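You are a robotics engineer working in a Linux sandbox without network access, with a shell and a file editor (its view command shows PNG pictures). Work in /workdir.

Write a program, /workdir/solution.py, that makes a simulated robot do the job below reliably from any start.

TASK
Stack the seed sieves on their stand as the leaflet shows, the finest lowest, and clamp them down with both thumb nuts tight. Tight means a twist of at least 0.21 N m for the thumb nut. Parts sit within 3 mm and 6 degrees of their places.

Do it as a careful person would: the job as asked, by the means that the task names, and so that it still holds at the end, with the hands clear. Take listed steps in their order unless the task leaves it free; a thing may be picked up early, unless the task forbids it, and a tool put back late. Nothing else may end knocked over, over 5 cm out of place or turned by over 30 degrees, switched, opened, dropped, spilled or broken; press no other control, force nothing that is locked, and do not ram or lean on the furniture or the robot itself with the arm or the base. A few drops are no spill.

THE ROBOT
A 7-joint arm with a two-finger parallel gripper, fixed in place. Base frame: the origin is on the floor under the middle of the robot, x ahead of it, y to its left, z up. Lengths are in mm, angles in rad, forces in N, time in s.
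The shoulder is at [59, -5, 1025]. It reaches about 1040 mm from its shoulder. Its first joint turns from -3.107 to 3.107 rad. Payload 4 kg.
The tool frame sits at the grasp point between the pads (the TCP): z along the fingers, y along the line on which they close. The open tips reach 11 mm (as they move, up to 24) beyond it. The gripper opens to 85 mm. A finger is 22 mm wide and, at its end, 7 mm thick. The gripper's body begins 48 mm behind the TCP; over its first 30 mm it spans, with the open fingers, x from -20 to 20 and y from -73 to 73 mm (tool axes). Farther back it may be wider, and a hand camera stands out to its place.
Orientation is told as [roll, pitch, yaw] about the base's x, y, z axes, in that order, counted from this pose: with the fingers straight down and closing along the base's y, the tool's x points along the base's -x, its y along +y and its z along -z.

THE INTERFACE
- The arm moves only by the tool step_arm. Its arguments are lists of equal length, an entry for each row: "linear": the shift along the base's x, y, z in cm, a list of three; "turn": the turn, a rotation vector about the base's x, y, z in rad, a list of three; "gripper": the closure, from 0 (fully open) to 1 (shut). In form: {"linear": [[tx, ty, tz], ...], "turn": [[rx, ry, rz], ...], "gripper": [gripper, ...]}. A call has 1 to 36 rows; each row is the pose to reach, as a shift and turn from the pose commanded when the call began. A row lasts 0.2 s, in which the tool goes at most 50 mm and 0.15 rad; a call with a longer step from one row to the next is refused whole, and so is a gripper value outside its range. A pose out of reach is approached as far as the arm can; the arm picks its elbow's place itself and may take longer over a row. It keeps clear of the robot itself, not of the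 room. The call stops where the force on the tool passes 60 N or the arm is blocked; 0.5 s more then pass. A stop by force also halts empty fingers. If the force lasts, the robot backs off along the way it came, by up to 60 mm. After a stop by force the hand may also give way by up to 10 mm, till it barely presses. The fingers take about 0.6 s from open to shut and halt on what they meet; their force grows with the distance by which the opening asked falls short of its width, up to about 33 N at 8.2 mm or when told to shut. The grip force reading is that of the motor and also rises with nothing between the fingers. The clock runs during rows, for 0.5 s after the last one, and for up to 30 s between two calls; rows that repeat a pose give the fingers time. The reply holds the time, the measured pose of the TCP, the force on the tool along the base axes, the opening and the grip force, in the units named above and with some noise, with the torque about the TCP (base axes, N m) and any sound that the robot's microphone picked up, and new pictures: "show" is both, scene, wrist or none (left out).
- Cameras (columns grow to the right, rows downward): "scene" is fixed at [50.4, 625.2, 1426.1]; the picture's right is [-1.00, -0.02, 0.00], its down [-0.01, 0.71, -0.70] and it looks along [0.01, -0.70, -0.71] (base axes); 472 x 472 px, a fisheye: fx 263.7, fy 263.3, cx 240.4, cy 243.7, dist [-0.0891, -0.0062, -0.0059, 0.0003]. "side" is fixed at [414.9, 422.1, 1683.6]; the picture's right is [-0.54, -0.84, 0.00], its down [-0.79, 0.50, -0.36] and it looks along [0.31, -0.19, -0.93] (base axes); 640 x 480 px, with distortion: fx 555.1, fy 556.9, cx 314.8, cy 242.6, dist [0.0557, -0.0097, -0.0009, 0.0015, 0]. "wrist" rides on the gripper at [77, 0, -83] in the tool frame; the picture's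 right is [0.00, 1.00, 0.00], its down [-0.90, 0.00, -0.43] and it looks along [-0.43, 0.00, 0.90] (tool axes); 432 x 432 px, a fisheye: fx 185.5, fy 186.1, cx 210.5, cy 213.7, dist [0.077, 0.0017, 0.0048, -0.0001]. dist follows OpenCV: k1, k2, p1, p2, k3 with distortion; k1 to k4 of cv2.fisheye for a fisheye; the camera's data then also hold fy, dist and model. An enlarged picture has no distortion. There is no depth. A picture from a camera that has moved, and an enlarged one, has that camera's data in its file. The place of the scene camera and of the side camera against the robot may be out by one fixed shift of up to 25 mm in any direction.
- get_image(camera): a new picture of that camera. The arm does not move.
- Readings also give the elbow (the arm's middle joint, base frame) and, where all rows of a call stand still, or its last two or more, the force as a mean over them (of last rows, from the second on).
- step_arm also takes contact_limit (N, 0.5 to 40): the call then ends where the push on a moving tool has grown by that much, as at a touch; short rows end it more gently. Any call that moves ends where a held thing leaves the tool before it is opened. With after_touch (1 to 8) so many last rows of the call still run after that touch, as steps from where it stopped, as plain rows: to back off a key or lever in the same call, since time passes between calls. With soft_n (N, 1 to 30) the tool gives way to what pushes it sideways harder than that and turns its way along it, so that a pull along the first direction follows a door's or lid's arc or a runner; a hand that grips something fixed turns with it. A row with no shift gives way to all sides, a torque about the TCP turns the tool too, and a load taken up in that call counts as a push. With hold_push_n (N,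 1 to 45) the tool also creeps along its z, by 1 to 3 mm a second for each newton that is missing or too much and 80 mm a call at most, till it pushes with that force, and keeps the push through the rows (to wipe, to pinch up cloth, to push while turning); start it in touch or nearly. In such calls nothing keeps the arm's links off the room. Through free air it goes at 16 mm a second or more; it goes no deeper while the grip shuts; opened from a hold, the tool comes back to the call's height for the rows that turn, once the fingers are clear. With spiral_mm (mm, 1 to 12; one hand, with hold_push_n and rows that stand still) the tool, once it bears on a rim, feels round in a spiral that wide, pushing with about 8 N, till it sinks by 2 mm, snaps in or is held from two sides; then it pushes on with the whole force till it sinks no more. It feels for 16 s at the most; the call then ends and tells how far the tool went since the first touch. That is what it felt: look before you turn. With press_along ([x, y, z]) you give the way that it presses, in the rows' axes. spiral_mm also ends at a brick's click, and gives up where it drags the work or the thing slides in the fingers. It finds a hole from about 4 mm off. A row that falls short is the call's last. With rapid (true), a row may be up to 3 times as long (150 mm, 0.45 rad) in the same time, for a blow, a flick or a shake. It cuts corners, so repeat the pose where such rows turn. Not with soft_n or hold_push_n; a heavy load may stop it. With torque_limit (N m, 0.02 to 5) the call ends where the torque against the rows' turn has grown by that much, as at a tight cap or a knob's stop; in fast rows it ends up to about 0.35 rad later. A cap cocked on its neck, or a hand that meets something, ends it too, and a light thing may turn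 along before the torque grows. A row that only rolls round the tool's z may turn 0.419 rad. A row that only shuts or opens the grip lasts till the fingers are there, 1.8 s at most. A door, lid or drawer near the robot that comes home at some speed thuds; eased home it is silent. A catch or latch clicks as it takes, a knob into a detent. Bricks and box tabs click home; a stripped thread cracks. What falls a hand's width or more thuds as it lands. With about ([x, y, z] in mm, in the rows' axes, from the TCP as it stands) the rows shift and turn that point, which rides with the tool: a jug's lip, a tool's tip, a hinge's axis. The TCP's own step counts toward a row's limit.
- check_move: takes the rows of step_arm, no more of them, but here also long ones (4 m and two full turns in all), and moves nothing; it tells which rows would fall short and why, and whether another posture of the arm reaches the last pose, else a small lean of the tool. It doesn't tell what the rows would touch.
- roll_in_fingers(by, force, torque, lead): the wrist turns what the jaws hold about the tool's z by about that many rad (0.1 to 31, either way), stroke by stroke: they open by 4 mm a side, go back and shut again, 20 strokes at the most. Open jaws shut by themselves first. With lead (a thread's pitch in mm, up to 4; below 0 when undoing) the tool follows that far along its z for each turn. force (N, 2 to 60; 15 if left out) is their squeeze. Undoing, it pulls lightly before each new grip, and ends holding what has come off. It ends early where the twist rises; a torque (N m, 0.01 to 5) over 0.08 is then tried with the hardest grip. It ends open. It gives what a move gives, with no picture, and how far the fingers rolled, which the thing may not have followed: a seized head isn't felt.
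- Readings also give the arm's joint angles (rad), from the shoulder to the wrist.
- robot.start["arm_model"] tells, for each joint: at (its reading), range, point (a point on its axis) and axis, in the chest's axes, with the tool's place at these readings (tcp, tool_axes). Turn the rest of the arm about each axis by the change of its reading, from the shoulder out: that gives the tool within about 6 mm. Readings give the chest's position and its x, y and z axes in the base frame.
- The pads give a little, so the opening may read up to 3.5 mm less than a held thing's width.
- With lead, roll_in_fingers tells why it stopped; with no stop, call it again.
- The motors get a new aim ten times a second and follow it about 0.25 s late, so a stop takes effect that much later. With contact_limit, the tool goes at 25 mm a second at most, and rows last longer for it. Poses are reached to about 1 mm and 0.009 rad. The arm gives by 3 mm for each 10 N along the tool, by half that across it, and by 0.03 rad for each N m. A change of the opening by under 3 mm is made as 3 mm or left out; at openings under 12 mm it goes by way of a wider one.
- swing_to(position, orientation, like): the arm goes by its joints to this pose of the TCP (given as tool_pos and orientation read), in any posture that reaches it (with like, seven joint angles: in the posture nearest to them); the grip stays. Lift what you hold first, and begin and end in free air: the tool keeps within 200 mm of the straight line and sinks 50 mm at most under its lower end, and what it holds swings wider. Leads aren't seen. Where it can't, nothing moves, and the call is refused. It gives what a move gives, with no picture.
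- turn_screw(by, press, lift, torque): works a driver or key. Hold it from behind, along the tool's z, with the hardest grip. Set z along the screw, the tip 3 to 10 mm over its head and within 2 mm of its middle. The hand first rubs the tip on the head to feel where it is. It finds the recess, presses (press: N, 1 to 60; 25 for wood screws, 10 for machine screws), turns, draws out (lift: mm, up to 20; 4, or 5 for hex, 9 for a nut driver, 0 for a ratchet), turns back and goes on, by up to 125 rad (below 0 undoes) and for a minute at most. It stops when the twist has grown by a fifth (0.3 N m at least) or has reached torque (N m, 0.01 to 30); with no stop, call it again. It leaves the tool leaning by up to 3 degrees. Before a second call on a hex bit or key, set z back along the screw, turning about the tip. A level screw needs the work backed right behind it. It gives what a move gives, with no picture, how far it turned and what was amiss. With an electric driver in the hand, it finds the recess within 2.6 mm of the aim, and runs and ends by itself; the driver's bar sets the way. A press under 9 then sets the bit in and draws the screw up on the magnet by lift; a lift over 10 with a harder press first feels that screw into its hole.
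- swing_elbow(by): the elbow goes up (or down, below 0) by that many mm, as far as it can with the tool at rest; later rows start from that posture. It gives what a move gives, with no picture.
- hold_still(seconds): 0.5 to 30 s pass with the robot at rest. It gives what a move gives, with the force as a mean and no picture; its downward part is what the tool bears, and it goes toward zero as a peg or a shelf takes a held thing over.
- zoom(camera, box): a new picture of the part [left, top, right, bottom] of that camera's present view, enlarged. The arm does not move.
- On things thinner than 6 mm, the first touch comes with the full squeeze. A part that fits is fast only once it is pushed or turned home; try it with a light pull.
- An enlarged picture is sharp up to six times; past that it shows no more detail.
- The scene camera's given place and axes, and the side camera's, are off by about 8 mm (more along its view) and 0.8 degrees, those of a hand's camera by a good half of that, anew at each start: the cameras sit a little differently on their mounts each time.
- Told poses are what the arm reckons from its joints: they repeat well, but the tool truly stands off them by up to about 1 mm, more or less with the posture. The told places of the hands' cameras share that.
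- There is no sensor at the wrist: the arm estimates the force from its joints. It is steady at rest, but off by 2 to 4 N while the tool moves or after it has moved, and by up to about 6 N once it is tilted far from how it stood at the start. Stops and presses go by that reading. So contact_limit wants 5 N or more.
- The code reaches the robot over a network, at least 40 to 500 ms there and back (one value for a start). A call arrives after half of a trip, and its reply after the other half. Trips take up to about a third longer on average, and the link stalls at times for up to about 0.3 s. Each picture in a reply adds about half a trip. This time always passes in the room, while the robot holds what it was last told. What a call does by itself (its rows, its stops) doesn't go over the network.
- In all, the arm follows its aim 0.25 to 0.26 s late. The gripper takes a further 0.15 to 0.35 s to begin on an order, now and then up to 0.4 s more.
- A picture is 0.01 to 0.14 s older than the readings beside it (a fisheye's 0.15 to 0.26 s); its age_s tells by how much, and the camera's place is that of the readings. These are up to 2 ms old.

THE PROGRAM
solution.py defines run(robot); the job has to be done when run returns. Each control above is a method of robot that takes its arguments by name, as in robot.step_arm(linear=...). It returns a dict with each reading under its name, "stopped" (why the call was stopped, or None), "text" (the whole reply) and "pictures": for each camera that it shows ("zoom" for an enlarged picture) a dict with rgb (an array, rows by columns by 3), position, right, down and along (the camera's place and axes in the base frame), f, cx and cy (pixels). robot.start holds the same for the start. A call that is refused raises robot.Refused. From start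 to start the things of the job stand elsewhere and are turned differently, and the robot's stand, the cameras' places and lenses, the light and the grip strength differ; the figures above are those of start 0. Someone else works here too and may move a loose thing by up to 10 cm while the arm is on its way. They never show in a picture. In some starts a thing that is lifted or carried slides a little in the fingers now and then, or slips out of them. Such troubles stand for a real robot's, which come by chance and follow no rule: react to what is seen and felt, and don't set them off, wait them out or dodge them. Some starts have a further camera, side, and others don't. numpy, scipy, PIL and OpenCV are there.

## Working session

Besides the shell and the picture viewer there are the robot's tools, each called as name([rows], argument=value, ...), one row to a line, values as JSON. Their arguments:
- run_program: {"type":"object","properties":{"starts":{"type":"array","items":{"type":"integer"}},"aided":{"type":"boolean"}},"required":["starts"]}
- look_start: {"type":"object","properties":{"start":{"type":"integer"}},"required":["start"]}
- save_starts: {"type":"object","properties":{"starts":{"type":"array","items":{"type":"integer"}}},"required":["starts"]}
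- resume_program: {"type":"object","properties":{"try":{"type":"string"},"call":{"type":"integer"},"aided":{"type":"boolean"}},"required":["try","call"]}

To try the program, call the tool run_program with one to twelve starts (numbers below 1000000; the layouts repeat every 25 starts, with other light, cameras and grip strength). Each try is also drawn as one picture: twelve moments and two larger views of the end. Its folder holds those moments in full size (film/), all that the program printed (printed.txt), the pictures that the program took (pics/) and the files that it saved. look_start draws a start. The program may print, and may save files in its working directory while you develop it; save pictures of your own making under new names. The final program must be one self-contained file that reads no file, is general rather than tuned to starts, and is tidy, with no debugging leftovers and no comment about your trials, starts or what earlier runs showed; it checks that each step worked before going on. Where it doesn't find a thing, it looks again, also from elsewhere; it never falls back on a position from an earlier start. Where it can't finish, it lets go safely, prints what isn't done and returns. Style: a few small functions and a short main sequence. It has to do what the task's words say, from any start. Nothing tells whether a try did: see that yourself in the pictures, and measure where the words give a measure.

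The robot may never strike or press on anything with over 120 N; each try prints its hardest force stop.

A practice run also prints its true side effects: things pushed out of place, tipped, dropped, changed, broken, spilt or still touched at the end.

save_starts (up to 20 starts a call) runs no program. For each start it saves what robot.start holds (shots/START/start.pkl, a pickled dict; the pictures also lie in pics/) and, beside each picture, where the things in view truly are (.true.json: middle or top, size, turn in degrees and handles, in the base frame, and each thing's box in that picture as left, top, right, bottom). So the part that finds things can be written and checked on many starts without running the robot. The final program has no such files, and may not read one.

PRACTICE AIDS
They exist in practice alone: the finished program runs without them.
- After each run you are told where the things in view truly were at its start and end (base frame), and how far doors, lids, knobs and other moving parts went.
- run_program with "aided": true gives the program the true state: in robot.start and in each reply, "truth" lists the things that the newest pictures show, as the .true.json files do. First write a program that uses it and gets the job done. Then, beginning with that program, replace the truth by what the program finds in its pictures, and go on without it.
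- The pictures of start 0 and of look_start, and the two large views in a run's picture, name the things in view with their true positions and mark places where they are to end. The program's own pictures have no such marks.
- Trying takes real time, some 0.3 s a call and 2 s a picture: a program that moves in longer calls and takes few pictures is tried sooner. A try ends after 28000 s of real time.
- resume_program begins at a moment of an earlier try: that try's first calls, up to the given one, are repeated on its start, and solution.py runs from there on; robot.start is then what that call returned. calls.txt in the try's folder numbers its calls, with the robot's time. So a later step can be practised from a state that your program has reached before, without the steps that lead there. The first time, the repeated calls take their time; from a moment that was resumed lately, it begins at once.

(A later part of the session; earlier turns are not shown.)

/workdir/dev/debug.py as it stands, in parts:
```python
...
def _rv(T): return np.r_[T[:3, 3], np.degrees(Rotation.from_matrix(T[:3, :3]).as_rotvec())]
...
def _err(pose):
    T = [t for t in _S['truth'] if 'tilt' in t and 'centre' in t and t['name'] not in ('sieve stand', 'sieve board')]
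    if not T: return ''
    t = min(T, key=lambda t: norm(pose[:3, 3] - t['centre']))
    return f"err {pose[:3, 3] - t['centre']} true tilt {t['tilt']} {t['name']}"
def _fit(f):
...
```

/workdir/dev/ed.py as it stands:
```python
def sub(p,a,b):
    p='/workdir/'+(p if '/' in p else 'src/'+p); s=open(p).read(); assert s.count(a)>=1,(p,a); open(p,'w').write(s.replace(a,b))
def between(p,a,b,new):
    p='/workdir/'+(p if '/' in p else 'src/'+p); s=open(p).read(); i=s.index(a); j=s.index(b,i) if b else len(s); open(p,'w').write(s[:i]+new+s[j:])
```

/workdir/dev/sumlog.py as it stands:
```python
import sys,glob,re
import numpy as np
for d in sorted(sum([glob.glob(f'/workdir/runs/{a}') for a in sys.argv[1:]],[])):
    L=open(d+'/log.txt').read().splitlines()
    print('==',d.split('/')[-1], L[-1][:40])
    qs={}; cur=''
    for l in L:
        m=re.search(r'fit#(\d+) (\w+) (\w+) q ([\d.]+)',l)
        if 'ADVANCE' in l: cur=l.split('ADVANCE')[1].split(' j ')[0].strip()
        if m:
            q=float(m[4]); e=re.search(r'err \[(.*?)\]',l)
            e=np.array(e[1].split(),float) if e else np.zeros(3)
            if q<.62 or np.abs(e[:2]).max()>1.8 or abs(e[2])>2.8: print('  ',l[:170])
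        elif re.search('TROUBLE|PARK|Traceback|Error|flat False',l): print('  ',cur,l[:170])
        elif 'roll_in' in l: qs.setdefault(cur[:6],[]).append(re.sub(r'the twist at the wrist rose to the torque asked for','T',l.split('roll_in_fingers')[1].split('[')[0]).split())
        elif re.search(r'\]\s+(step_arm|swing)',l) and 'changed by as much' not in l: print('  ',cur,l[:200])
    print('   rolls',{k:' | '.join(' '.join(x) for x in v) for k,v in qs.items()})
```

```bash
cd /workdir; python dev/sumlog.py '019_start1[56]6' 019_start162 019_start167 019_start172 | cut -c1-170; grep -c MOVING runs/019_*/log.txt; for s in 165 174; do echo == $s; awk '/ADVANCE first thumb/{f=1} f' runs/019_start$s/log.txt | grep -vE "off place|overview|RECOVER|roll_in|TROUBLE in pick stopped" | cut -c1-175 | sed 's/the commanded pose is//;s/true tilt/tt/' | awk -v s=$s 's==165&&NR<=45&&(NR<14||NR>26) || s==174&&NR>17' ; done
```

```text
== 019_start156 [446  1245] END cpu 108
   [ 97   170]   fit#9 inspect SIEVE q 0.58 moved [-0.4 -0.   0.1 -0.3  1.4 -0.3] tilt 1.4 err [-0.   0.2  0.9] true tilt 0 blue sieve
   [199   387]   fit#30 inspect SIEVE q 0.57 moved [-0.2  0.1 -1.   0.2  0.8  0.1] tilt 0.5 err [ 0.5 -0.1 -0. ] true tilt 0 red sieve
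   clamp bar [269   527]   hold [-20.   10.3  15.2 -40.1   0.    0. ] flat False 24 tool [825.3  53.6 779.3] 8.3 3s
   clamp bar [278   552] PARK clamp bar j [0.1 1.1 0.  0.2 0.  1.7 1.5]
   [425  1022]   fit#70 inspect NUT q 0.55 moved [ 1.6  0.4  0.8 -0.1 -1.1  0.5] tilt 0.4 err [ 0.4 -0.1  0.2] true tilt 0 thumb nut
   [430  1030]   fit#71 check_stand STAND q 0.61 moved [-0.1  0.   0.1 -0.1 -0.1  0.9] tilt 0.1 
   rolls {'first ': '15.708 | 15.533 | T 6.51 | T 0.192', 'second': '15.533 | 15.708 | T 6.283 | T 0.017'}
== 019_start162 [476  1315] END cpu 376
   [101   198]   fit#10 pick SIEVE q 0.07 moved [-0.5 -3.9 -1.9 -3.8 -6.  -1. ] tilt 6.9 err [ 29.2 -75.7  -1.2] true tilt 0 blue sieve
   blue sieve [101   198] !!! TROUBLE in pick it is not where it was
   clamp bar [314   617]   hold [-20.    9.3  12.4 -44.7   0.    0. ] flat False 24 tool [817.9  30.7 777.5] 5.5 1s
   clamp bar [322   645] PARK clamp bar j [ 0.1  1.1  0.3  0.2 -0.2  1.7  1.4]
   rolls {'first ': '15.882 | 15.533 | T 6.301 | T 0.017', 'second': '15.359 | 15.708 | T 6.51 | T 0.017'}
== 019_start167 [483  1345] END cpu 208
   clamp bar [272   524]   hold [  0.    8.6  23.6 -12.6   0.    0. ] flat False 24 tool [823.8  93.6 769.5] 12.6 62s
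   clamp bar [280   575] !!! TROUBLE in pick the fingers did not take it
   clamp bar [318   629]   hold [-60.    9.3  22.9 -14.9   0.    0. ] flat False 24 tool [831.7  34.1 769.4] 14.9 31s
   clamp bar [327   681] PARK clamp bar j [ 0.1  1.1  0.2  0.2 -0.1  1.6  1.5]
   [375   781]   fit#56 inspect NUT q 0.54 moved [ 0.1 -0.7  2.1 -6.5 -1.  -0.9] tilt 6.0 err [-1.7  0.3  2.7] true tilt 0 thumb nut
   rolls {'first ': '15.708 | 15.708 | T 6.336 | 0.995', 'second': '15.708 | 15.708 | T 5.62 | T 0.017'}
== 019_start172 [485  1285] END cpu 164
   clamp bar [284   546]   hold [60.  -1.3 22.9 14.9  0.   0. ] flat False 24 tool [865.9  71.  769.9] 14.9 10s
   clamp bar [292   578] PARK clamp bar j [ 0.2  1.1  1.   0.2 -0.9  1.6 -1.4]
   [370   726]   fit#60 inspect NUT q 0.53 moved [ 0.9  0.7  1.3  1.2 -0.6  0.4] tilt 1.1 err [-0.4  0.9  0.7] true tilt 0 thumb nut
   [392   948]   fit#62 inspect NUT q 0.57 moved [ 0.   0.2  0.1 -0.7 -1.1  1.2] tilt 1.3 err [-0.6 -0.3  0.5] true tilt 0 thumb nut
   [410   990]   fit#66 check_stand STAND q 0.60 moved [-0.6  0.3 -0.3 -0.1  0.1 -0.1] tilt 0.1 
   [427  1014]   fit#69 inspect NUT q 0.44 moved [-0.   0.5  0.   0.6  1.8 -0.4] tilt 2.3 err [-1.2  0.3 -0.3] true tilt 0 thumb nut
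   second thumb nut [427  1014] !!! TROUBLE in inspect it is not where it was
   [485  1285]   fit#73 inspect NUT q 0.59 moved [ 0.5  0.3  0.3  0.4 -0.2 -0. ] tilt 0.5 err [-0.7  0.3  0.7] true tilt 0 thumb nut
   rolls {'first ': '15.708 | 15.708 | T 5.62 | 0.995', 'second': '15.359 | 12.566 | T 9.652 | T 0.017'}
runs/019_start156/log.txt:174
runs/019_start162/log.txt:139
runs/019_start165/log.txt:349
runs/019_start167/log.txt:196
runs/019_start172/log.txt:136
runs/019_start174/log.txt:287
== 165
[327   631] ADVANCE first thumb nut j [-1.6  0.7 -0.7  1.2  0.4  1.4  0.7]
[329   640]   MOVING [ 0.  -0.5  0.2  0.1 -0.1  0.1]
[333   647]   MOVING [ 0.5 -0.2  0.1  0.2  0.   0.1]
[333   647]   fit#53 inspect NUT q 0.46 moved [ 0.4 -0.2 -0.7  1.1 -1.5  0.2] tilt 1.5 err [0.7 1.6 0.4] tt 0 thumb nut
[333   647] !!! TROUBLE in inspect it is not where it was
[337   656]   MOVING [ 0.4 -0.4  0.1  0.1  0.   0.1]
[338   656]   MOVING [ 0.4 -0.3  0.3  0.1  0.   0.1]
[339   656]   MOVING [ 0.4 -0.3  0.3  0.1  0.   0.1]
[344   658]   MOVING [ 0.3 -0.6  0.   0.2 -0.  -0. ]
[345   658]   MOVING [ 0.3 -0.6  0.   0.1 -0.  -0. ]
[346   658]   MOVING [ 0.1 -0.7 -0.1  0.1 -0.  -0. ]
[347   658]   MOVING [ 0.1 -0.7 -0.1  0.1 -0.  -0. ]
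[348   658]   MOVING [ 0.  -0.8 -0.1  0.1 -0.  -0. ]
[363   663] survey 24s [('first', [14.0, -596.0, 758.0]), ('secon', [453.0, -536.0, 755.0])]
[363   663] ADVANCE first thumb nut j [-1.5  0.4 -0.7  1.4  0.3  1.3 -0.3]
[365   690]   MOVING [ 0.3 -0.4 -0.2  0.1 -0.   0.1]
[369   696]   MOVING [-0.  -0.3 -0.   0.1  0.   0.1]
[369   696]   fit#55 inspect NUT q 0.59 moved [ 0.2 -0.4  0.8  0.6 -1.8 -0. ] tilt 0.9 err [0.7 1.5 1.7] tt 0 thumb nut
[369   696]   hold [ 0.   0.  19.1 -0.   0.   0. ] flat True 27.5 tool [  13.8 -595.2  777.8] 0.9 0s
[373   712]   MOVING [ 0.1 -0.3  0.2  0.1 -0.1  0.1]
[373   712]   fit#56 pick NUT q 0.82 moved [ 0.2  1.1  0.2  0.7  1.  -3. ] tilt 1.2 err [1.4 0.6 1.9] tt 0 thumb nut
[376   720]   width 27.3 force 25.0
[377   720]   MOVING [-0.  -0.4  0.   0.1 -0.1  0.1]
[377   720]   fit#57 inspect_load NUT q 0.75 moved [-0.8  0.4 -1.2 -0.5  0.9  0.1] tilt 0.6 err [ 1.3  1.  -0.1] tt 0 thumb nut
[377   720]   over target [258.8 -98.1  23.9] F [-1.4, 0.9, 0.2]
[379   723]   MOVING [ 0.2 -0.4  0.1  0.2  0.   0.1]
[380   723]   MOVING [ 0.2 -0.4  0.2  0.2  0.   0.1]
[381   723]   MOVING [ 0.1 -0.5  0.3  0.2 -0.   0.1]
[381   723]   fit#58 check_stand STAND q 0.73 moved [ 0.1  0.4  0.7 -0.   0.1  0.1] tilt 0.1 
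[383   724]   fit#59 inspect_load NUT q 0.75 moved [-0.   0.5 -0.3  1.5  0.7  0.5] tilt 1.7 err [0.6 1.4 0.6] tt 1 thumb nut
[383   724]   over target [-0.1 -0.3 12. ] F [-1.1, 1.3, -0.1]
[385   730]     step_arm stopped in row 18: the force on the tool changed by as much as was ask   [265.9, -481.9, 958.9] F [-2.8, 3.0, 4.2] w 27.3
== 174
[320   604]   fit#55 inspect_load NUT q 0.80 moved [-0.3  0.3  0.4  0.2 -0.1  1.4] tilt 0.3 err [ 0.1 -0.7  0. ] tt 1 thumb nut
[320   604]   over target [-0.1 -1.1 13.9] F [0.6, -0.7, -0.2]
[325   612]   MOVING [-0.8 -0.3 -0.5 -0.1 -0.1 -0.1]
[325   612]   fit#56 inspect_load NUT q 0.82 moved [-0.6  0.3  0.4  0.   0.1  0.2] tilt 0.2 err [-0.6 -0.5  0.4] tt 0 thumb nut
[325   612]   over target [ 0.8 -0.1 -0.3] F [2.3, -2.9, 4.5]
[328   616] ADVANCE first thumb nut j [ 0.4  0.6  0.   1.2 -0.   1.3 -0.1]
[330   618]   MOVING [-0.5  0.2 -0.3 -0.  -0.2 -0. ]
[332   621]   MOVING [-0.2  0.5 -0.1 -0.  -0.1  0. ]
[334   625]   MOVING [-0.7 -0.6 -0.1 -0.  -0.1 -0.1]
[334   625]   fit#57 inspect NUT q 0.69 moved [-0.7 -0.2 -0.2 -0.3  0.1  0.2] tilt 0.4 err [-0.4 -0.9 -0.4] tt 0 thumb nut
[334   625] TIGHTEN first thumb nut j [ 0.3  0.6 -0.2  1.2  0.1  1.3  0.9]
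[339   634]   MOVING [-0.5  0.   0.1 -0.  -0.1 -0.1]
[339   634]   fit#58 check_stand STAND q 0.94 moved [ 0.1  0.3 -0.4  0.   0.1 -0.2] tilt 0.1 
[347   831]   MOVING [-0.4 -0.3 -0.3 -0.1 -0.1 -0.1]
[349   834]   MOVING [-0.4  0.4 -0.2 -0.1  0.  -0.1]
[351   839]   fit#59 inspect NUT q 0.65 moved [-0.2 -0.1  0.4 -0.7  0.1  0.5] tilt 0.7 err [ 0.2 -0.5  0.6] tt 0 thumb nut
[351   839] ADVANCE second thumb nut j [ 0.3  0.7 -0.3  1.2  0.2  1.3  0.9]
[353   846]   MOVING [-0.6 -0.2 -0.2  0.  -0.2 -0.1]
[355   849]   MOVING [-0.7  0.4 -0.7  0.  -0.1 -0. ]
[357   853]   fit#60 inspect NUT q 0.71 moved [-0.1  0.5 -0.2 -1.8  3.3  5.1] tilt 52.0 err [ 0.2 -0.7 -0.8] tt 52 thumb nut
[357   853]   hold [ 5.2  0.  18.3 -0.  17.2  0. ] flat True 27.5 tool [465.5 512.9 769.6] 34.8 0s
[362   873]   MOVING [-0.3  0.3 -0.5 -0.  -0.1 -0.1]
[362   873]   fit#61 pick NUT q 0.79 moved [ 1.2  1.3  1.3  0.4 -0.1  0.8] tilt 52.3 err [ 0.4 -0.5  1.4] tt 52 thumb nut
[365   882]   width 27.3 force 22.7
[366   882]   MOVING [-0.7  0.2 -0.1 -0.  -0.1 -0.1]
[366   882]   fit#62 inspect_load NUT q 0.74 moved [-0.2 -0.1 -1.2 -0.   0.1 -0.4] tilt 51.7 err [-0.4 -0.6 -0.4] tt 52 thumb nut
[366   882]   over target [-76.9 292.9  30.2] F [-1.2, -2.0, -0.9]
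[367   884]     step_arm stopped in row 5: the held thing left the tool;   thud  [538.1, 424.0, 982.7] F [-0.3, -0.8, 0.1] w 0.0
[367   884] !!! TROUBLE in put stopped in row 5: the held thing left the tool;  now the measured one
[371   890]   MOVING [-0.8 -0.   0.1  0.  -0.2 -0. ]
[372   890]   MOVING [-0.7 -0.   0.1  0.  -0.2 -0. ]
[373   890]   MOVING [-0.7 -0.1  0.2  0.  -0.2  0. ]
[374   890]   MOVING [-0.7 -0.1  0.3  0.  -0.2  0. ]
[375   890]   MOVING [-0.7 -0.1  0.3  0.  -0.2  0. ]
[376   890]   MOVING [-0.7 -0.1  0.3  0.  -0.2  0. ]
[378   894]   MOVING [-0.9 -0.2 -0.  -0.  -0.1 -0.1]
[379   894]   MOVING [-0.9 -0.   0.2 -0.1 -0.1  0.4]
[380   894]   MOVING [-0.8 -0.2  0.2 -0.1 -0.1  0.4]
[381   894]   MOVING [-0.8 -0.1  0.2 -0.1 -0.1  0.4]
[382   894]   MOVING [-0.8 -0.1  0.2 -0.1 -0.1  0.4]
[383   894]   MOVING [-0.9 -0.1  0.1 -0.1 -0.1  0.4]
[385   897]   MOVING [-0.8 -0.3 -0.5 -0.1 -0.1 -0.1]
[386   897]   MOVING [-1.  -0.3 -0.6 -0.1 -0.1 -0.1]
[387   897]   MOVING [-1.  -0.4 -0.7 -0.1 -0.  -0.1]
[388   897]   MOVING [-1.  -0.3 -0.8 -0.1 -0.  -0.1]
[389   897]   MOVING [-1.  -0.4 -0.8 -0.1 -0.  -0.1]
[390   897]   MOVING [-1.1 -0.3 -0.7 -0.1 -0.  -0.1]
[392   901]   MOVING [-0.6  0.3  0.1 -0.1 -0.1 -0.1]
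[393   901]   MOVING [-0.7  0.4  0.1 -0.1 -0.1 -0.1]
[394   901]   MOVING [-0.7  0.4  0.  -0.1 -0.1 -0.1]
[395   901]   MOVING [-0.6  0.4 -0.1 -0.1 -0.1 -0.1]
[396   901]   MOVING [-0.6  0.4 -0.1 -0.1 -0.1 -0.1]
[397   901]   MOVING [-0.6  0.4  0.  -0.1 -0.1 -0.1]
[397   901] survey 98s [('secon', [574.0, 445.0, 755.0])]
[397   901] ADVANCE second thumb nut j [ 0.5  0.9 -0.   0.5  0.   1.7  0. ]
[399   934]   MOVING [-0.2  0.3 -0.3  0.  -0.1 -0. ]
[401   938]   MOVING [-0.6  0.5 -0.4 -0.1 -0.1 -0. ]
[403   942]   MOVING [-0.8 -0.2 -0.3  0.  -0.  -0. ]
[403   942]   fit#64 inspect NUT q 0.58 moved [ 0.1  0.1 -0.7 -2.4 -2.6 -2.9] tilt 3.6 err [-0.  -0.9 -2.9] tt 180 thumb nut
[403   942]   hold [ 0.   0.  21.1 -0.   0.   0. ] flat True 27.5 tool [574.7 446.2 775.1] 3.6 1s
[408   959]   MOVING [-0.9 -0.2  0.2 -0.  -0.  -0.1]
[408   959]   fit#65 pick NUT q 0.69 moved [-0.3  0.1 -1.1  1.8  2.8  1.7] tilt 0.3 err [-0.  -0.6 -4. ] tt 180 thumb nut
[412   970]   width 27.9 force 22.9
[413   970]   MOVING [-0.5 -0.1 -0.2  0.  -0.  -0. ]
[413   970]   fit#66 inspect_load NUT q 0.62 moved [ 0.1  0.1 -1.4 -0.3 -2.6  0.6] tilt 0.6 err [-0.1 -0.9 -4.4] tt 180 thumb nut
[413   970]   over target [-29.2 192.8  23.2] F [1.9, -1.1, -0.1]
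[415   973]   MOVING [-0.6 -0.  -1.1 -0.  -0.  -0.1]
[416   973]   MOVING [-0.7  0.  -1.1 -0.  -0.  -0. ]
[417   973]   MOVING [-0.7  0.  -1.1 -0.  -0.  -0.1]
[417   973]   fit#67 check_stand STAND q 0.70 moved [-0.1  0.2 -0.2  0.   0.1 -0. ] tilt 0.1 
[419   976]   MOVING [-0.5 -0.1 -1.3  0.  -0.   0. ]
[419   976]   fit#68 inspect_load NUT q 0.66 moved [-0.4  0.1  1.4  0.2  0.3  1.2] tilt 0.2 err [-1.  -0.5 -4. ] tt 179 thumb nut
[419   976]   over target [-0.1 -1.4 12.7] F [-0.3, -1.9, -1.2]
[425   986]   MOVING [-0.6  0.1 -0.4  0.  -0.1 -0. ]
[425   986]   fit#69 inspect_load NUT q 0.52 moved [-0.5  0.   0.5  0.2 -0.2  0.5] tilt 0.4 err [-0.5 -0.8 -3.9] tt 179 thumb nut
[425   986]   over target [ 0.4  0.5 -2.4] F [-0.4, -1.2, 0.2]
[428   990] ADVANCE second thumb nut j [ 0.4  1.1  0.1  0.3 -0.1  1.8 -0. ]
[430   992]   MOVING [-0.6 -0.  -0.5 -0.  -0.1 -0.1]
[432   996]   MOVING [-0.2  0.4 -0.7 -0.   0.  -0.1]
[434  1000]   MOVING [-0.6 -0.3 -0.4  0.1 -0.1  0. ]
[434  1000]   fit#70 inspect NUT q 0.62 moved [-0.1 -0.2 -8.6 -0.  -0.6  1. ] tilt 0.9 err [ 0.1 -0.6 -3. ] tt 180 thumb nut
[434  1000]   hold [ 0.   0.  19.1 -0.   0.   0. ] flat True 27.5 tool [665.9 270.1 946.1] 0.9 1s
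[438  1010]   MOVING [-0.6 -0.1 -0.   0.  -0.1 -0. ]
[438  1010]   fit#71 pick NUT q 0.61 moved [-0.1 -0.1 -0.5 -0.1  0.6 -0.9] tilt 0.3 err [ 0.1 -0.7 -3.5] tt 180 thumb nut
[441  1018]   width 27.9 force 23.3
[442  1018]   MOVING [-1.   0.2  0.1 -0.1 -0.1 -0. ]
[442  1018]   fit#72 inspect_load NUT q 0.67 moved [-1.  -0.1 -0.9  0.2  1.6 -0.7] tilt 1.0 err [-0.8 -1.  -3.5] tt 180 thumb nut
[442  1018]   over target [ 0.5  0.7 24.6] F [0.7, -1.8, -1.9]
[444  1019]   MOVING [-0.6  0.  -0.2 -0.1 -0.1 -0. ]
[445  1019]   MOVING [-0.6  0.2  0.  -0.  -0.1  0. ]
[446  1019]   MOVING [-0.6  0.2  0.1 -0.  -0.1  0. ]
[446  1019]   fit#73 check_stand STAND q 0.77 moved [0.1 0.1 0.1 0.  0.1 0. ] tilt 0.1 
[448  1022]   MOVING [-0.8  0.1 -0.   0.  -0.1 -0.1]
[448  1022]   fit#74 inspect_load NUT q 0.61 moved [-0.8 -0.1  0.1 -0.2  0.1  0.1] tilt 0.1 err [-0.2 -0.6 -4.3] tt 179 thumb nut
[448  1022]   over target [ 0.3 -0.3 12.6] F [1.2, -1.7, -1.1]
[454  1031]   MOVING [-0.9 -0.1 -0.2 -0.  -0.1 -0.1]
[454  1031]   fit#75 inspect_load NUT q 0.54 moved [-1.   0.1  0.   0.1 -0.  -1.1] tilt 0.1 err [-0.7 -1.3 -4.4] tt 179 thumb nut
[454  1031]   over target [ 0.1 -0.1 -1.7] F [1.1, -1.0, -0.5]
[457  1036] ADVANCE second thumb nut j [ 0.5  0.9  0.2  0.6 -0.1  1.6  0.1]
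[459  1038]   MOVING [-0.7  0.4 -0.1  0.  -0.1  0. ]
[461  1041]   MOVING [-0.6  0.1  0.3 -0.1 -0.1 -0.1]
[463  1045]   MOVING [-0.6  0.1 -0.   0.1 -0.1 -0.1]
[463  1045]   fit#76 inspect NUT q 0.55 moved [ 0.5  0.2 -9.7  1.6 -1.8  0.1] tilt 2.6 err [-0.4 -0.7 -3.2] tt 180 thumb nut
[463  1045]   hold [ 0.   0.  19.1 -0.   0.   0. ] flat True 27.5 tool [666.2 269.6 945.8] 2.6 1s
[467  1055]   MOVING [-0.4 -0.2 -0.2 -0.  -0.2 -0. ]
[467  1055]   fit#77 pick NUT q 0.65 moved [-0.4 -0.  -0.8 -1.6  1.9 -0.6] tilt 0.1 err [-0.7 -0.8 -4.1] tt 180 thumb nut
[470  1063]     step_arm stopped in row 2: the held thing left the tool;     [665.9, 269.8, 982.3] F [0.6, -1.1, 0.4] w 0.0
[474  1068]   MOVING [-0.9  0.   0.1 -0.  -0.2 -0. ]
[475  1068]   MOVING [-0.9  0.1  0.3 -0.  -0.2  0. ]
[476  1068]   MOVING [-0.8  0.2  0.4 -0.  -0.2  0. ]
[477  1068]   MOVING [-0.7  0.3  0.5 -0.  -0.2  0. ]
[478  1068]   MOVING [-0.7  0.3  0.5 -0.  -0.2  0. ]
[479  1068]   MOVING [-0.7  0.3  0.4 -0.  -0.2  0. ]
[481  1072]   MOVING [-0.6 -0.3 -0.6 -0.1 -0.1 -0.1]
[482  1072]   MOVING [-0.6 -0.4 -0.6 -0.1 -0.1 -0.2]
[483  1072]   MOVING [-0.6 -0.3 -0.5 -0.1 -0.1 -0.2]
[484  1072]   MOVING [-0.6 -0.3 -0.5 -0.1 -0.1 -0.2]
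[485  1072]   MOVING [-0.6 -0.3 -0.6 -0.1 -0.1 -0.2]
[486  1072]   MOVING [-0.7 -0.3 -0.6 -0.1 -0.1 -0.2]
[488  1075]   MOVING [-0.8  0.  -0.1 -0.1 -0.1 -0. ]
[489  1075]   MOVING [-0.9  0.  -0.2 -0.1 -0.  -0. ]
[490  1075]   MOVING [-1.   0.1 -0.3 -0.1 -0.  -0. ]
[491  1075]   MOVING [-1.   0.1 -0.3 -0.1 -0.  -0. ]
[492  1075]   MOVING [-1.   0.1 -0.3 -0.1 -0.  -0. ]
[493  1075]   MOVING [-1.   0.1 -0.3 -0.1 -0.  -0. ]
[495  1079]   MOVING [-0.7  0.   0.5 -0.  -0.1 -0. ]
[496  1079]   MOVING [-0.7 -0.2  0.7 -0.  -0.2 -0. ]
[497  1079]   MOVING [-0.7 -0.2  0.8 -0.  -0.2 -0. ]
[498  1079]   MOVING [-0.7 -0.2  0.7 -0.  -0.2 -0. ]
[499  1079]   MOVING [-0.7 -0.2  0.7 -0.1 -0.2 -0. ]
[500  1079]   MOVING [-0.7 -0.2  0.6 -0.  -0.2 -0. ]
[500  1079] survey 75s [('secon', [666.0, 270.0, 928.0])]
[500  1079] ADVANCE second thumb nut j [ 0.6  0.8  0.3  0.7 -0.2  1.5  0.1]
[502  1113]   MOVING [-0.7  0.2 -0.3 -0.1 -0.1 -0. ]
[504  1117]   MOVING [-0.5  0.1 -0.2 -0.1 -0.1 -0. ]
[506  1121]   MOVING [-0.6 -0.1 -0.2 -0.  -0.2  0. ]
[506  1121]   fit#79 inspect NUT q 0.57 moved [ 0.6 -0.2 -0.7  0.5 -7.7  1. ] tilt 2.4 err [-0.1 -0.9 -2.8] tt 180 thumb nut
[506  1121]   hold [ 0.   0.  19.1 -0.   0.   0. ] flat True 27.5 tool [666.5 269.5 946.2] 2.4 1s
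[510  1131]   MOVING [-0.6 -0.3 -0.1 -0.1 -0.2  0. ]
[510  1131]   fit#80 pick NUT q 0.73 moved [-0.2  0.1 -0.4 -1.1  1.5  1.7] tilt 0.5 err [-0.3 -0.9 -3.3] tt 180 thumb nut
[513  1139]   width 27.9 force 22.9
[514  1139]   MOVING [-0.6 -0.2  0.  -0.1 -0.1 -0.1]
[514  1139]   fit#81 inspect_load NUT q 0.57 moved [-0.7  0.2  0.  -1.5  2.3 -1.1] tilt 0.6 err [ 0.2 -0.9 -4.2] tt 180 thumb nut
[514  1139]   over target [ 0.7 -0.2 25.2] F [-1.6, -2.8, -0.9]
[518  1140]   MOVING [-0.3 -0.   0.4  0.  -0.1 -0. ]
[518  1140]   fit#82 check_stand STAND q 0.76 moved [ 0.2  0.  -0.8  0.   0.   0.1] tilt 0.0 
[520  1143]   MOVING [-0.4 -0.4 -0.3  0.  -0.1 -0.1]
[520  1143]   fit#83 inspect_load NUT q 0.63 moved [-0.4  0.4  0.4 -0.1  0.2  0.6] tilt 0.2 err [-0.2 -0.5 -3.6] tt 179 thumb nut
[520  1143]   over target [ 0.1  0.1 12.1] F [-1.0, -1.5, 1.0]
[526  1152]   MOVING [-0.8 -0.1 -0.3  0.  -0.1 -0.1]
[526  1152]   fit#84 inspect_load NUT q 0.49 moved [-0.6  0.   0.7 -0.4  0.1 -0.9] tilt 0.0 err [-0.4 -0.7 -3.8] tt 179 thumb nut
[526  1152] !!! TROUBLE in inspect_load it sits badly in the fingers
[530  1157]   MOVING [-0.6  0.3 -0.  -0.  -0.1 -0. ]
[531  1157]   MOVING [-0.5  0.4  0.1 -0.  -0.1 -0. ]
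[532  1157]   MOVING [-0.4  0.5  0.2 -0.  -0.1 -0. ]
[533  1157]   MOVING [-0.4  0.5  0.2 -0.  -0.1 -0. ]
[534  1157]   MOVING [-0.4  0.5  0.2 -0.  -0.1 -0. ]
[535  1157]   MOVING [-0.4  0.5  0.2 -0.  -0.1 -0. ]
[537  1161]   MOVING [-1.   0.1 -0.1 -0.  -0.1 -0.1]
[538  1161]   MOVING [-0.9 -0.1 -0.1 -0.  -0.1 -0.1]
[539  1161]   MOVING [-0.9 -0.2 -0.2 -0.  -0.1 -0.1]
[540  1161]   MOVING [-0.9 -0.2 -0.3 -0.  -0.1 -0.1]
[541  1161]   MOVING [-0.8 -0.2 -0.3 -0.  -0.1 -0.1]
[542  1161]   MOVING [-0.8 -0.2 -0.2 -0.  -0.1 -0.1]
[544  1164]   MOVING [-0.6 -0.2 -0.3 -0.  -0.1 -0. ]
[545  1164]   MOVING [-0.6 -0.3 -0.1 -0.  -0.2 -0. ]
[546  1164]   MOVING [-0.7 -0.3 -0.1 -0.  -0.2 -0. ]
[547  1164]   MOVING [-0.7 -0.2 -0.2 -0.  -0.2 -0. ]
[548  1164]   MOVING [-0.7 -0.2 -0.2 -0.  -0.2 -0. ]
[549  1164]   MOVING [-0.7 -0.2 -0.1 -0.  -0.2 -0. ]
[551  1168]   MOVING [-1.2  0.   0.9  0.  -0.2 -0.1]
[552  1168]   MOVING [-1.1 -0.   1.   0.  -0.2 -0.1]
[553  1168]   MOVING [-1.2 -0.1  1.   0.  -0.2 -0.1]
[554  1168]   MOVING [-1.2 -0.1  0.9  0.  -0.2 -0.1]
[555  1168]   MOVING [-1.2 -0.1  0.8  0.  -0.2 -0.1]
[556  1168]   MOVING [-1.2 -0.1  0.8  0.  -0.2 -0.1]
[556  1168] survey 17s []
[556  1168] PARK second thumb nut j [ 0.7  0.7  0.4  0.8 -0.3  1.5  0.1]
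[556  1168]   park [514.4 478.5 779. ] tool tilt 0.0 part tilt 3.0
[562  1208] ADVANCE second thumb nut j [ 0.9  1.   0.2  0.5 -0.2  1.7  0.3]
[564  1210]   MOVING [-0.6 -0.5 -0.2  0.  -0.1 -0. ]
[566  1213]   MOVING [-0.9  0.2 -0.4  0.  -0.  -0.1]
[568  1218]   MOVING [-0.3 -0.3 -0.4  0.  -0.1 -0. ]
[568  1218]   fit#86 inspect NUT q 0.54 moved [ 0.3  0.8 -3.   0.3 -3.8  1.8] tilt 3.9 err [ 0.7 -0.4 -2.4] tt 180 thumb nut
[568  1218]   hold [ 0.   0.  21.1 -0.   0.   0. ] flat True 27.5 tool [514.1 478.4 775.6] 3.9 0s
[572  1234]   MOVING [-0.5 -0.1 -0.4 -0.  -0.   0. ]
[572  1234]   fit#87 pick NUT q 0.64 moved [-1.1 -0.4 -1.2  0.7  2.2  0.6] tilt 1.9 err [ 0.5 -1.4 -3.6] tt 180 thumb nut
[575  1243]   width 27.6 force 22.9
[576  1243]   MOVING [-0.3 -0.4 -0.2  0.  -0.1  0. ]
[576  1243]   fit#88 inspect_load NUT q 0.59 moved [-1.   0.5 -1.4  0.7  0.6 -2.6] tilt 3.6 err [ 0.1 -0.1 -4.3] tt 180 thumb nut
[576  1243]   over target [-52.6 252.8  23.4] F [1.0, -2.1, -0.9]
[578  1246]   MOVING [-1.  -0.3 -0.1  0.  -0.1 -0.1]
[579  1246]   MOVING [-0.9 -0.5  0.   0.  -0.1 -0.1]
[580  1246]   MOVING [-0.9 -0.3  0.3  0.  -0.1 -0.1]
[580  1246]   fit#89 check_stand STAND q 0.74 moved [-0.5  0.2 -0.2 -0.   0.1 -0.1] tilt 0.1 
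[582  1248]   MOVING [-0.7  0.2 -0.1 -0.1 -0.2  0. ]
[582  1248]   fit#90 inspect_load NUT q 0.62 moved [-0.5 -0.4  0.7 -0.9  4.   0.5] tilt 3.8 err [-0.4 -1.  -3. ] tt 177 thumb nut
[582  1248]   over target [-0.2  0.8 13.1] F [2.2, -2.1, 0.3]
[588  1258]   MOVING [-0.8  0.3 -0.3 -0.1 -0.1 -0.1]
[588  1258]   fit#91 inspect_load NUT q 0.61 moved [-1.  -0.3  0.1  0.4  0.4 -0.1] tilt 0.7 err [-0.5 -1.2 -3.8] tt 179 thumb nut
[588  1258]   over target [0.5 0.3 0.1] F [2.4, 0.2, 2.2]
[591  1262] ADVANCE second thumb nut j [ 0.6  0.9  0.4  0.7 -0.3  1.5  0.2]
[593  1264]   MOVING [-0.7  0.   0.1 -0.  -0.1 -0.1]
[595  1267]   MOVING [-0.8  0.3 -0.1 -0.1 -0.1 -0.2]
[597  1272]   MOVING [-0.8  0.1  0.1  0.  -0.1 -0. ]
[597  1272]   fit#92 inspect NUT q 0.46 moved [  2.3  -0.5  -8.6   0.4 -12.7   1. ] tilt 12.8 err [ 1.4 -0.  -0.6] tt 180 thumb nut
[597  1272] !!! TROUBLE in inspect it is not where it was
[601  1281]   MOVING [-0.7  0.  -0.2 -0.  -0.2 -0. ]
[602  1281]   MOVING [-0.7  0.  -0.3 -0.  -0.2 -0.1]
[603  1281]   MOVING [-0.6  0.1 -0.3 -0.  -0.2 -0.1]
[604  1281]   MOVING [-0.6  0.1 -0.3 -0.  -0.2 -0.1]
[605  1281]   MOVING [-0.6  0.1 -0.2 -0.  -0.2 -0.1]
[606  1281]   MOVING [-0.6  0.1 -0.2 -0.  -0.2 -0.1]
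[608  1284]   MOVING [-0.4 -0.5 -0.3 -0.1 -0.1 -0.1]
[609  1284]   MOVING [-0.3 -0.6 -0.3 -0.1 -0.1 -0.1]
[610  1284]   MOVING [-0.2 -0.6 -0.3 -0.1 -0.1 -0.1]
[611  1284]   MOVING [-0.2 -0.6 -0.2 -0.1 -0.1 -0.1]
[612  1284]   MOVING [-0.2 -0.6 -0.2 -0.1 -0.1 -0.1]
[613  1284]   MOVING [-0.3 -0.6 -0.2 -0.1 -0.1 -0.1]
[615  1287]   MOVING [-0.8 -0.3 -0.3 -0.  -0.1 -0.1]
[616  1287]   MOVING [-0.9 -0.4 -0.4 -0.  -0.  -0.1]
[617  1287]   MOVING [-0.9 -0.3 -0.5 -0.  -0.  -0.1]
[618  1287]   MOVING [-0.9 -0.2 -0.5 -0.  -0.  -0.1]
[619  1287]   MOVING [-0.9 -0.2 -0.6 -0.  -0.  -0.1]
[620  1287]   MOVING [-0.9 -0.2 -0.5 -0.  -0.  -0. ]
[622  1291]   MOVING [-0.6 -0.1 -0.3  0.  -0.1  0.1]
[623  1291]   MOVING [-0.7 -0.  -0.3  0.  -0.1  0.1]
[624  1291]   MOVING [-0.7 -0.  -0.4  0.  -0.1  0.1]
[625  1291]   MOVING [-0.6 -0.  -0.5  0.  -0.1  0.1]
[626  1291]   MOVING [-0.7 -0.  -0.4  0.  -0.1  0.1]
[627  1291]   MOVING [-0.7 -0.  -0.4  0.  -0.1  0.1]
[627  1291] survey 107s [('secon', [666.0, 271.0, 928.0])]
[627  1291] ADVANCE second thumb nut j [ 0.8  0.7  0.6  0.9 -0.4  1.5  0.2]
[629  1324]   MOVING [-0.3 -0.1 -0.3 -0.1 -0.1 -0.1]
[631  1328]   MOVING [-0.5  0.1 -0.3 -0.1 -0.  -0.1]
[633  1332]   MOVING [-0.5 -0.  -0.2 -0.  -0.1  0. ]
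[633  1332]   fit#94 inspect NUT q 0.62 moved [ 0.7 -0.3 -1.  -0.4 -6.6  0.7] tilt 1.0 err [ 0.2 -0.3 -2.9] tt 180 thumb nut
[633  1332]   hold [ 0.   0.  19.1 -0.   0.   0. ] flat True 27.5 tool [667.  270.4 946.2] 1.0 1s
[637  1342]   MOVING [-0.6  0.2 -0.1 -0.  -0.1 -0. ]
[637  1342]   fit#95 pick NUT q 0.70 moved [ 0.2 -0.3  0.2 -0.1 -0.1  1.9] tilt 1.1 err [ 0.5 -0.5 -2.7] tt 180 thumb nut
[640  1350]   width 17.1 force 2.7
[641  1350]   MOVING [-1.  -0.2 -0.2  0.  -0.1  0. ]
[641  1350]   fit#96 inspect_load NUT q 0.62 moved [  4.9  -0.  -26.4   0.8  -2.8  -0.1] tilt 3.9 err [4.7 2.3 8.2] tt 180 thumb nut
[641  1350]   over target [ 7.4  0.7 -0.7] F [-0.3, -1.3, 0.3]
[642  1351]     step_arm stopped in row 1: the held thing left the tool;     [666.6, 270.8, 983.2] F [-0.1, -1.7, 0.4] w 0.0
[642  1351] !!! TROUBLE in put stopped in row 1: the held thing left the tool;  now the measured one
[642  1351] END cpu 435
```

```bash
cd /workdir && python - <<'E'
import sys; sys.path.insert(0,'dev')
from ed import *
between('dev/debug.py',"    d = _rv(inv(arm.pose) @ s.tool)","    s.jpg =","")
E
sed -i '/MOVING/d' runs/019_*/log.txt; grep -E "check_stand|mount" runs/019_start165/log.txt | cut -c1-110 | head -12;  awk '/fit#59/{f=1} f' runs/019_start165/log.txt | grep -vE "off place|overview|RECOVER|TROUBLE in pick stopped" | cut -c1-160 | sed 's/the commanded pose is//;s/true tilt/tt/' | head -24; awk '$1>=386 && $1<=396' runs/019_start165/all.txt | cut -c1-190
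```

```text
[ 56    52] mount [-1.3  1.3 -3.6 -0.4  0.1  0.3] stand [ 226.4 -521.3  749.8   -0.    -0.  -134.9]
[ 74   119]   fit#5 check_stand STAND q 0.90 moved [0.1 0.3 0.2 0.1 0.  0.2] tilt 0.1 
[109   191]   fit#12 check_stand STAND q 0.87 moved [ 0.2 -0.1 -0.4  0.1 -0.  -0.1] tilt 0.1 
[144   263]   fit#19 check_stand STAND q 0.87 moved [ 0.2  0.1  0.   0.1 -0.1 -0. ] tilt 0.2 
[181   336]   fit#26 check_stand STAND q 0.78 moved [-0.6  0.4 -0.1  0.  -0.   0. ] tilt 0.0 
[216   406]   fit#33 check_stand STAND q 0.85 moved [ 0.2 -0.3 -0.1  0.2 -0.  -0.1] tilt 0.2 
[251   475]   fit#40 check_stand STAND q 0.82 moved [-0.  -0.   0.4  0.1 -0.   0.1] tilt 0.1 
[310   607]   fit#49 check_stand STAND q 0.95 moved [ 0.7 -0.4 -0.5 -0.1  0.1 -0.1] tilt 0.1 
[381   723]   fit#58 check_stand STAND q 0.73 moved [ 0.1  0.4  0.7 -0.   0.1  0.1] tilt 0.1 
[400   750]   fit#62 check_stand STAND q 0.70 moved [ 0.2  0.  -0.3  0.1  0.1 -0. ] tilt 0.2 
[457  1008]   fit#66 check_stand STAND q 0.68 moved [ 0.5  0.6 -0.2  0.   0.1 -0. ] tilt 0.1 
[383   724]   fit#59 inspect_load NUT q 0.75 moved [-0.   0.5 -0.3  1.5  0.7  0.5] tilt 1.7 err [0.6 1.4 0.6] tt 1 thumb nut
[383   724]   over target [-0.1 -0.3 12. ] F [-1.1, 1.3, -0.1]
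[385   730]     step_arm stopped in row 18: the force on the tool changed by as much as was ask   [265.9, -481.9, 958.9] F [-2.8, 3.0, 4.2] w 27.3
[386   730]   fit#60 inspect_load NUT q 0.76 moved [ 0.3  0.6 -0.4  0.2  0.1 -0.6] tilt 0.3 err [1.2 1.4 0.1] tt 0 thumb nut
[386   730]   over target [ 0.5 -0.7 -0.1] F [-2.8, 3.0, 4.2]
[389   733] ADVANCE first thumb nut j [-1.5  0.6 -0.6  1.3  0.4  1.3 -0.2]
[395   742]   fit#61 inspect NUT q 0.51 moved [ 0.6  0.7  0.3 -0.1  0.2  0.1] tilt 0.4 err [1.5 1.  0.9] tt 0 thumb nut
[395   742] TIGHTEN first thumb nut j [-1.6  0.7 -0.9  1.3  0.5  1.4  0.6]
[400   750]   fit#62 check_stand STAND q 0.70 moved [ 0.2  0.  -0.3  0.1  0.1 -0. ] tilt 0.2 
[405   818]     roll_in_fingers   16.057 [265.7, -482.0, 953.4] F [0.3, 2.0, -0.6] w 41.5
[406   878]     roll_in_fingers   12.566 [265.2, -481.8, 951.2] F [-0.8, 1.7, 1.2] w 41.5
[407   932]     roll_in_fingers the twist at the wrist rose to the torque asked for  8.762 [266.2, -481.7, 948.5] F [0.3, 3.2, 1.2] w 41.5
[408   939]     roll_in_fingers   0.995 [266.0, -482.0, 948.6] F [-1.1, 1.8, -0.6] w 41.5
[416   954]   fit#63 inspect NUT q 0.48 moved [-0.7 -0.6 -0.4  0.4 -0.6  0.1] tilt 0.7 err [1.3 2.  0.5] tt 0 thumb nut
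[416   954] !!! TROUBLE in inspect it is not where it was
[446   970] survey 23s [('first', [266.0, -481.0, 931.0]), ('secon', [266.0, -481.0, 931.0])]
[446   970] ADVANCE first thumb nut j [-0.8  0.3  0.3  1.5 -0.1  1.2  0.1]
[452  1001]   fit#65 inspect NUT q 0.63 moved [-0.2  0.4 -1.4  1.1  0.8  0.3] tilt 1.1 err [ 1.4  2.  -0.1] tt 0 thumb nut
[452  1001] TIGHTEN first thumb nut j [-1.1  0.6  0.1  1.3 -0.   1.3  1. ]
[457  1008]   fit#66 check_stand STAND q 0.68 moved [ 0.5  0.6 -0.2  0.   0.1 -0. ] tilt 0.1 
[460  1023]     roll_in_fingers the twist at the wrist rose to the torque asked for  0.035 [265.8, -482.1, 948.9] F [-0.2, -0.1, 1.5] w 41.5
[461  1031]     roll_in_fingers   0.995 [265.6, -481.6, 949.0] F [0.7, 1.8, 0.2] w 41.5
[468  1042]   fit#67 inspect NUT q 0.57 moved [ 0.3  0.1  0.8  0.1 -0.4 -0.3] tilt 0.4 err [1.4 1.7 1.4] tt 0 thumb nut
[468  1042] ADVANCE second thumb nut j [-1.1  0.6  0.1  1.3 -0.1  1.3  1. ]
386 729.7 inspect_load zoom 0  None None None None None None None
387 731.4 seat step_arm 2 [0 0 0] [266.6, -482.6, 958.2] [0.014, 0.024, 1.995] [-0.9, 1.3, 2.4] [-0.25, 0.0, -0.07] 39.7 [-1.487, 0.634, -0.574, 1.363, 0.367, 1.225, -0.264] None
388 732.4 seat step_arm 2 [ 0.   0.4 15. ] [267.1, -481.8, 973.9] [0.014, 0.024, 1.995] [-0.6, 0.8, 0.5] [-0.11, -0.05, 0.02] 39.7 [-1.484, 0.618, -0.576, 1.335, 0.356, 1.264, -0.253] None
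389 733.4 seat step_arm 2 [0.  0.  5.6] [266.8, -481.7, 979.2] [0.014, 0.024, 1.995] [-0.5, 0.9, -0.2] [-0.23, -0.09, -0.13] 39.7 [-1.484, 0.613, -0.576, 1.325, 0.351, 1.278, -0.25] None
390 734.7 inspect step_arm 4 [-38.9  88.2  -0.8] [227.5, -393.2, 977.7] [0.002, 0.304, 1.972] [-0.2, 0.8, 0.3] [-0.25, 0.03, 0.05] 39.7 [-1.709, 0.218, -0.639, 1.95, 0.23, 0.724, -0.218] Non
391 734.7 inspect zoom 0  None None None None None None None
392 737.8 inspect step_arm 12 [ 38.1 -88.5   1.8] [266.2, -482.1, 979.9] [-0.003, 0.0, 0.981] [-0.6, 0.8, 1.0] [-0.14, 0.05, 0.03] 39.7 [-1.379, 0.59, -0.368, 1.3, 0.208, 1.286, -1.15] None
393 737.8 inspect zoom 0  None None None None None None None
394 741.8 inspect step_arm 17 [-0.6  0.4 -0.4] [265.2, -481.5, 979.7] [0.0, 0.002, 2.974] [-0.4, 3.2, 1.5] [-0.43, 0.03, -0.08] 39.7 [-1.613, 0.703, -0.852, 1.292, 0.518, 1.368, 0.614] None
395 741.8 inspect zoom 0  None None None None None None None
396 747.7 tighten step_arm 2 [0 0 0] [265.4, -481.4, 979.7] [0.0, 0.003, 2.974] [-0.4, 3.3, 1.2] [-0.43, 0.05, -0.08] 42.5 [-1.613, 0.703, -0.852, 1.292, 0.518, 1.368, 0.614] None
```

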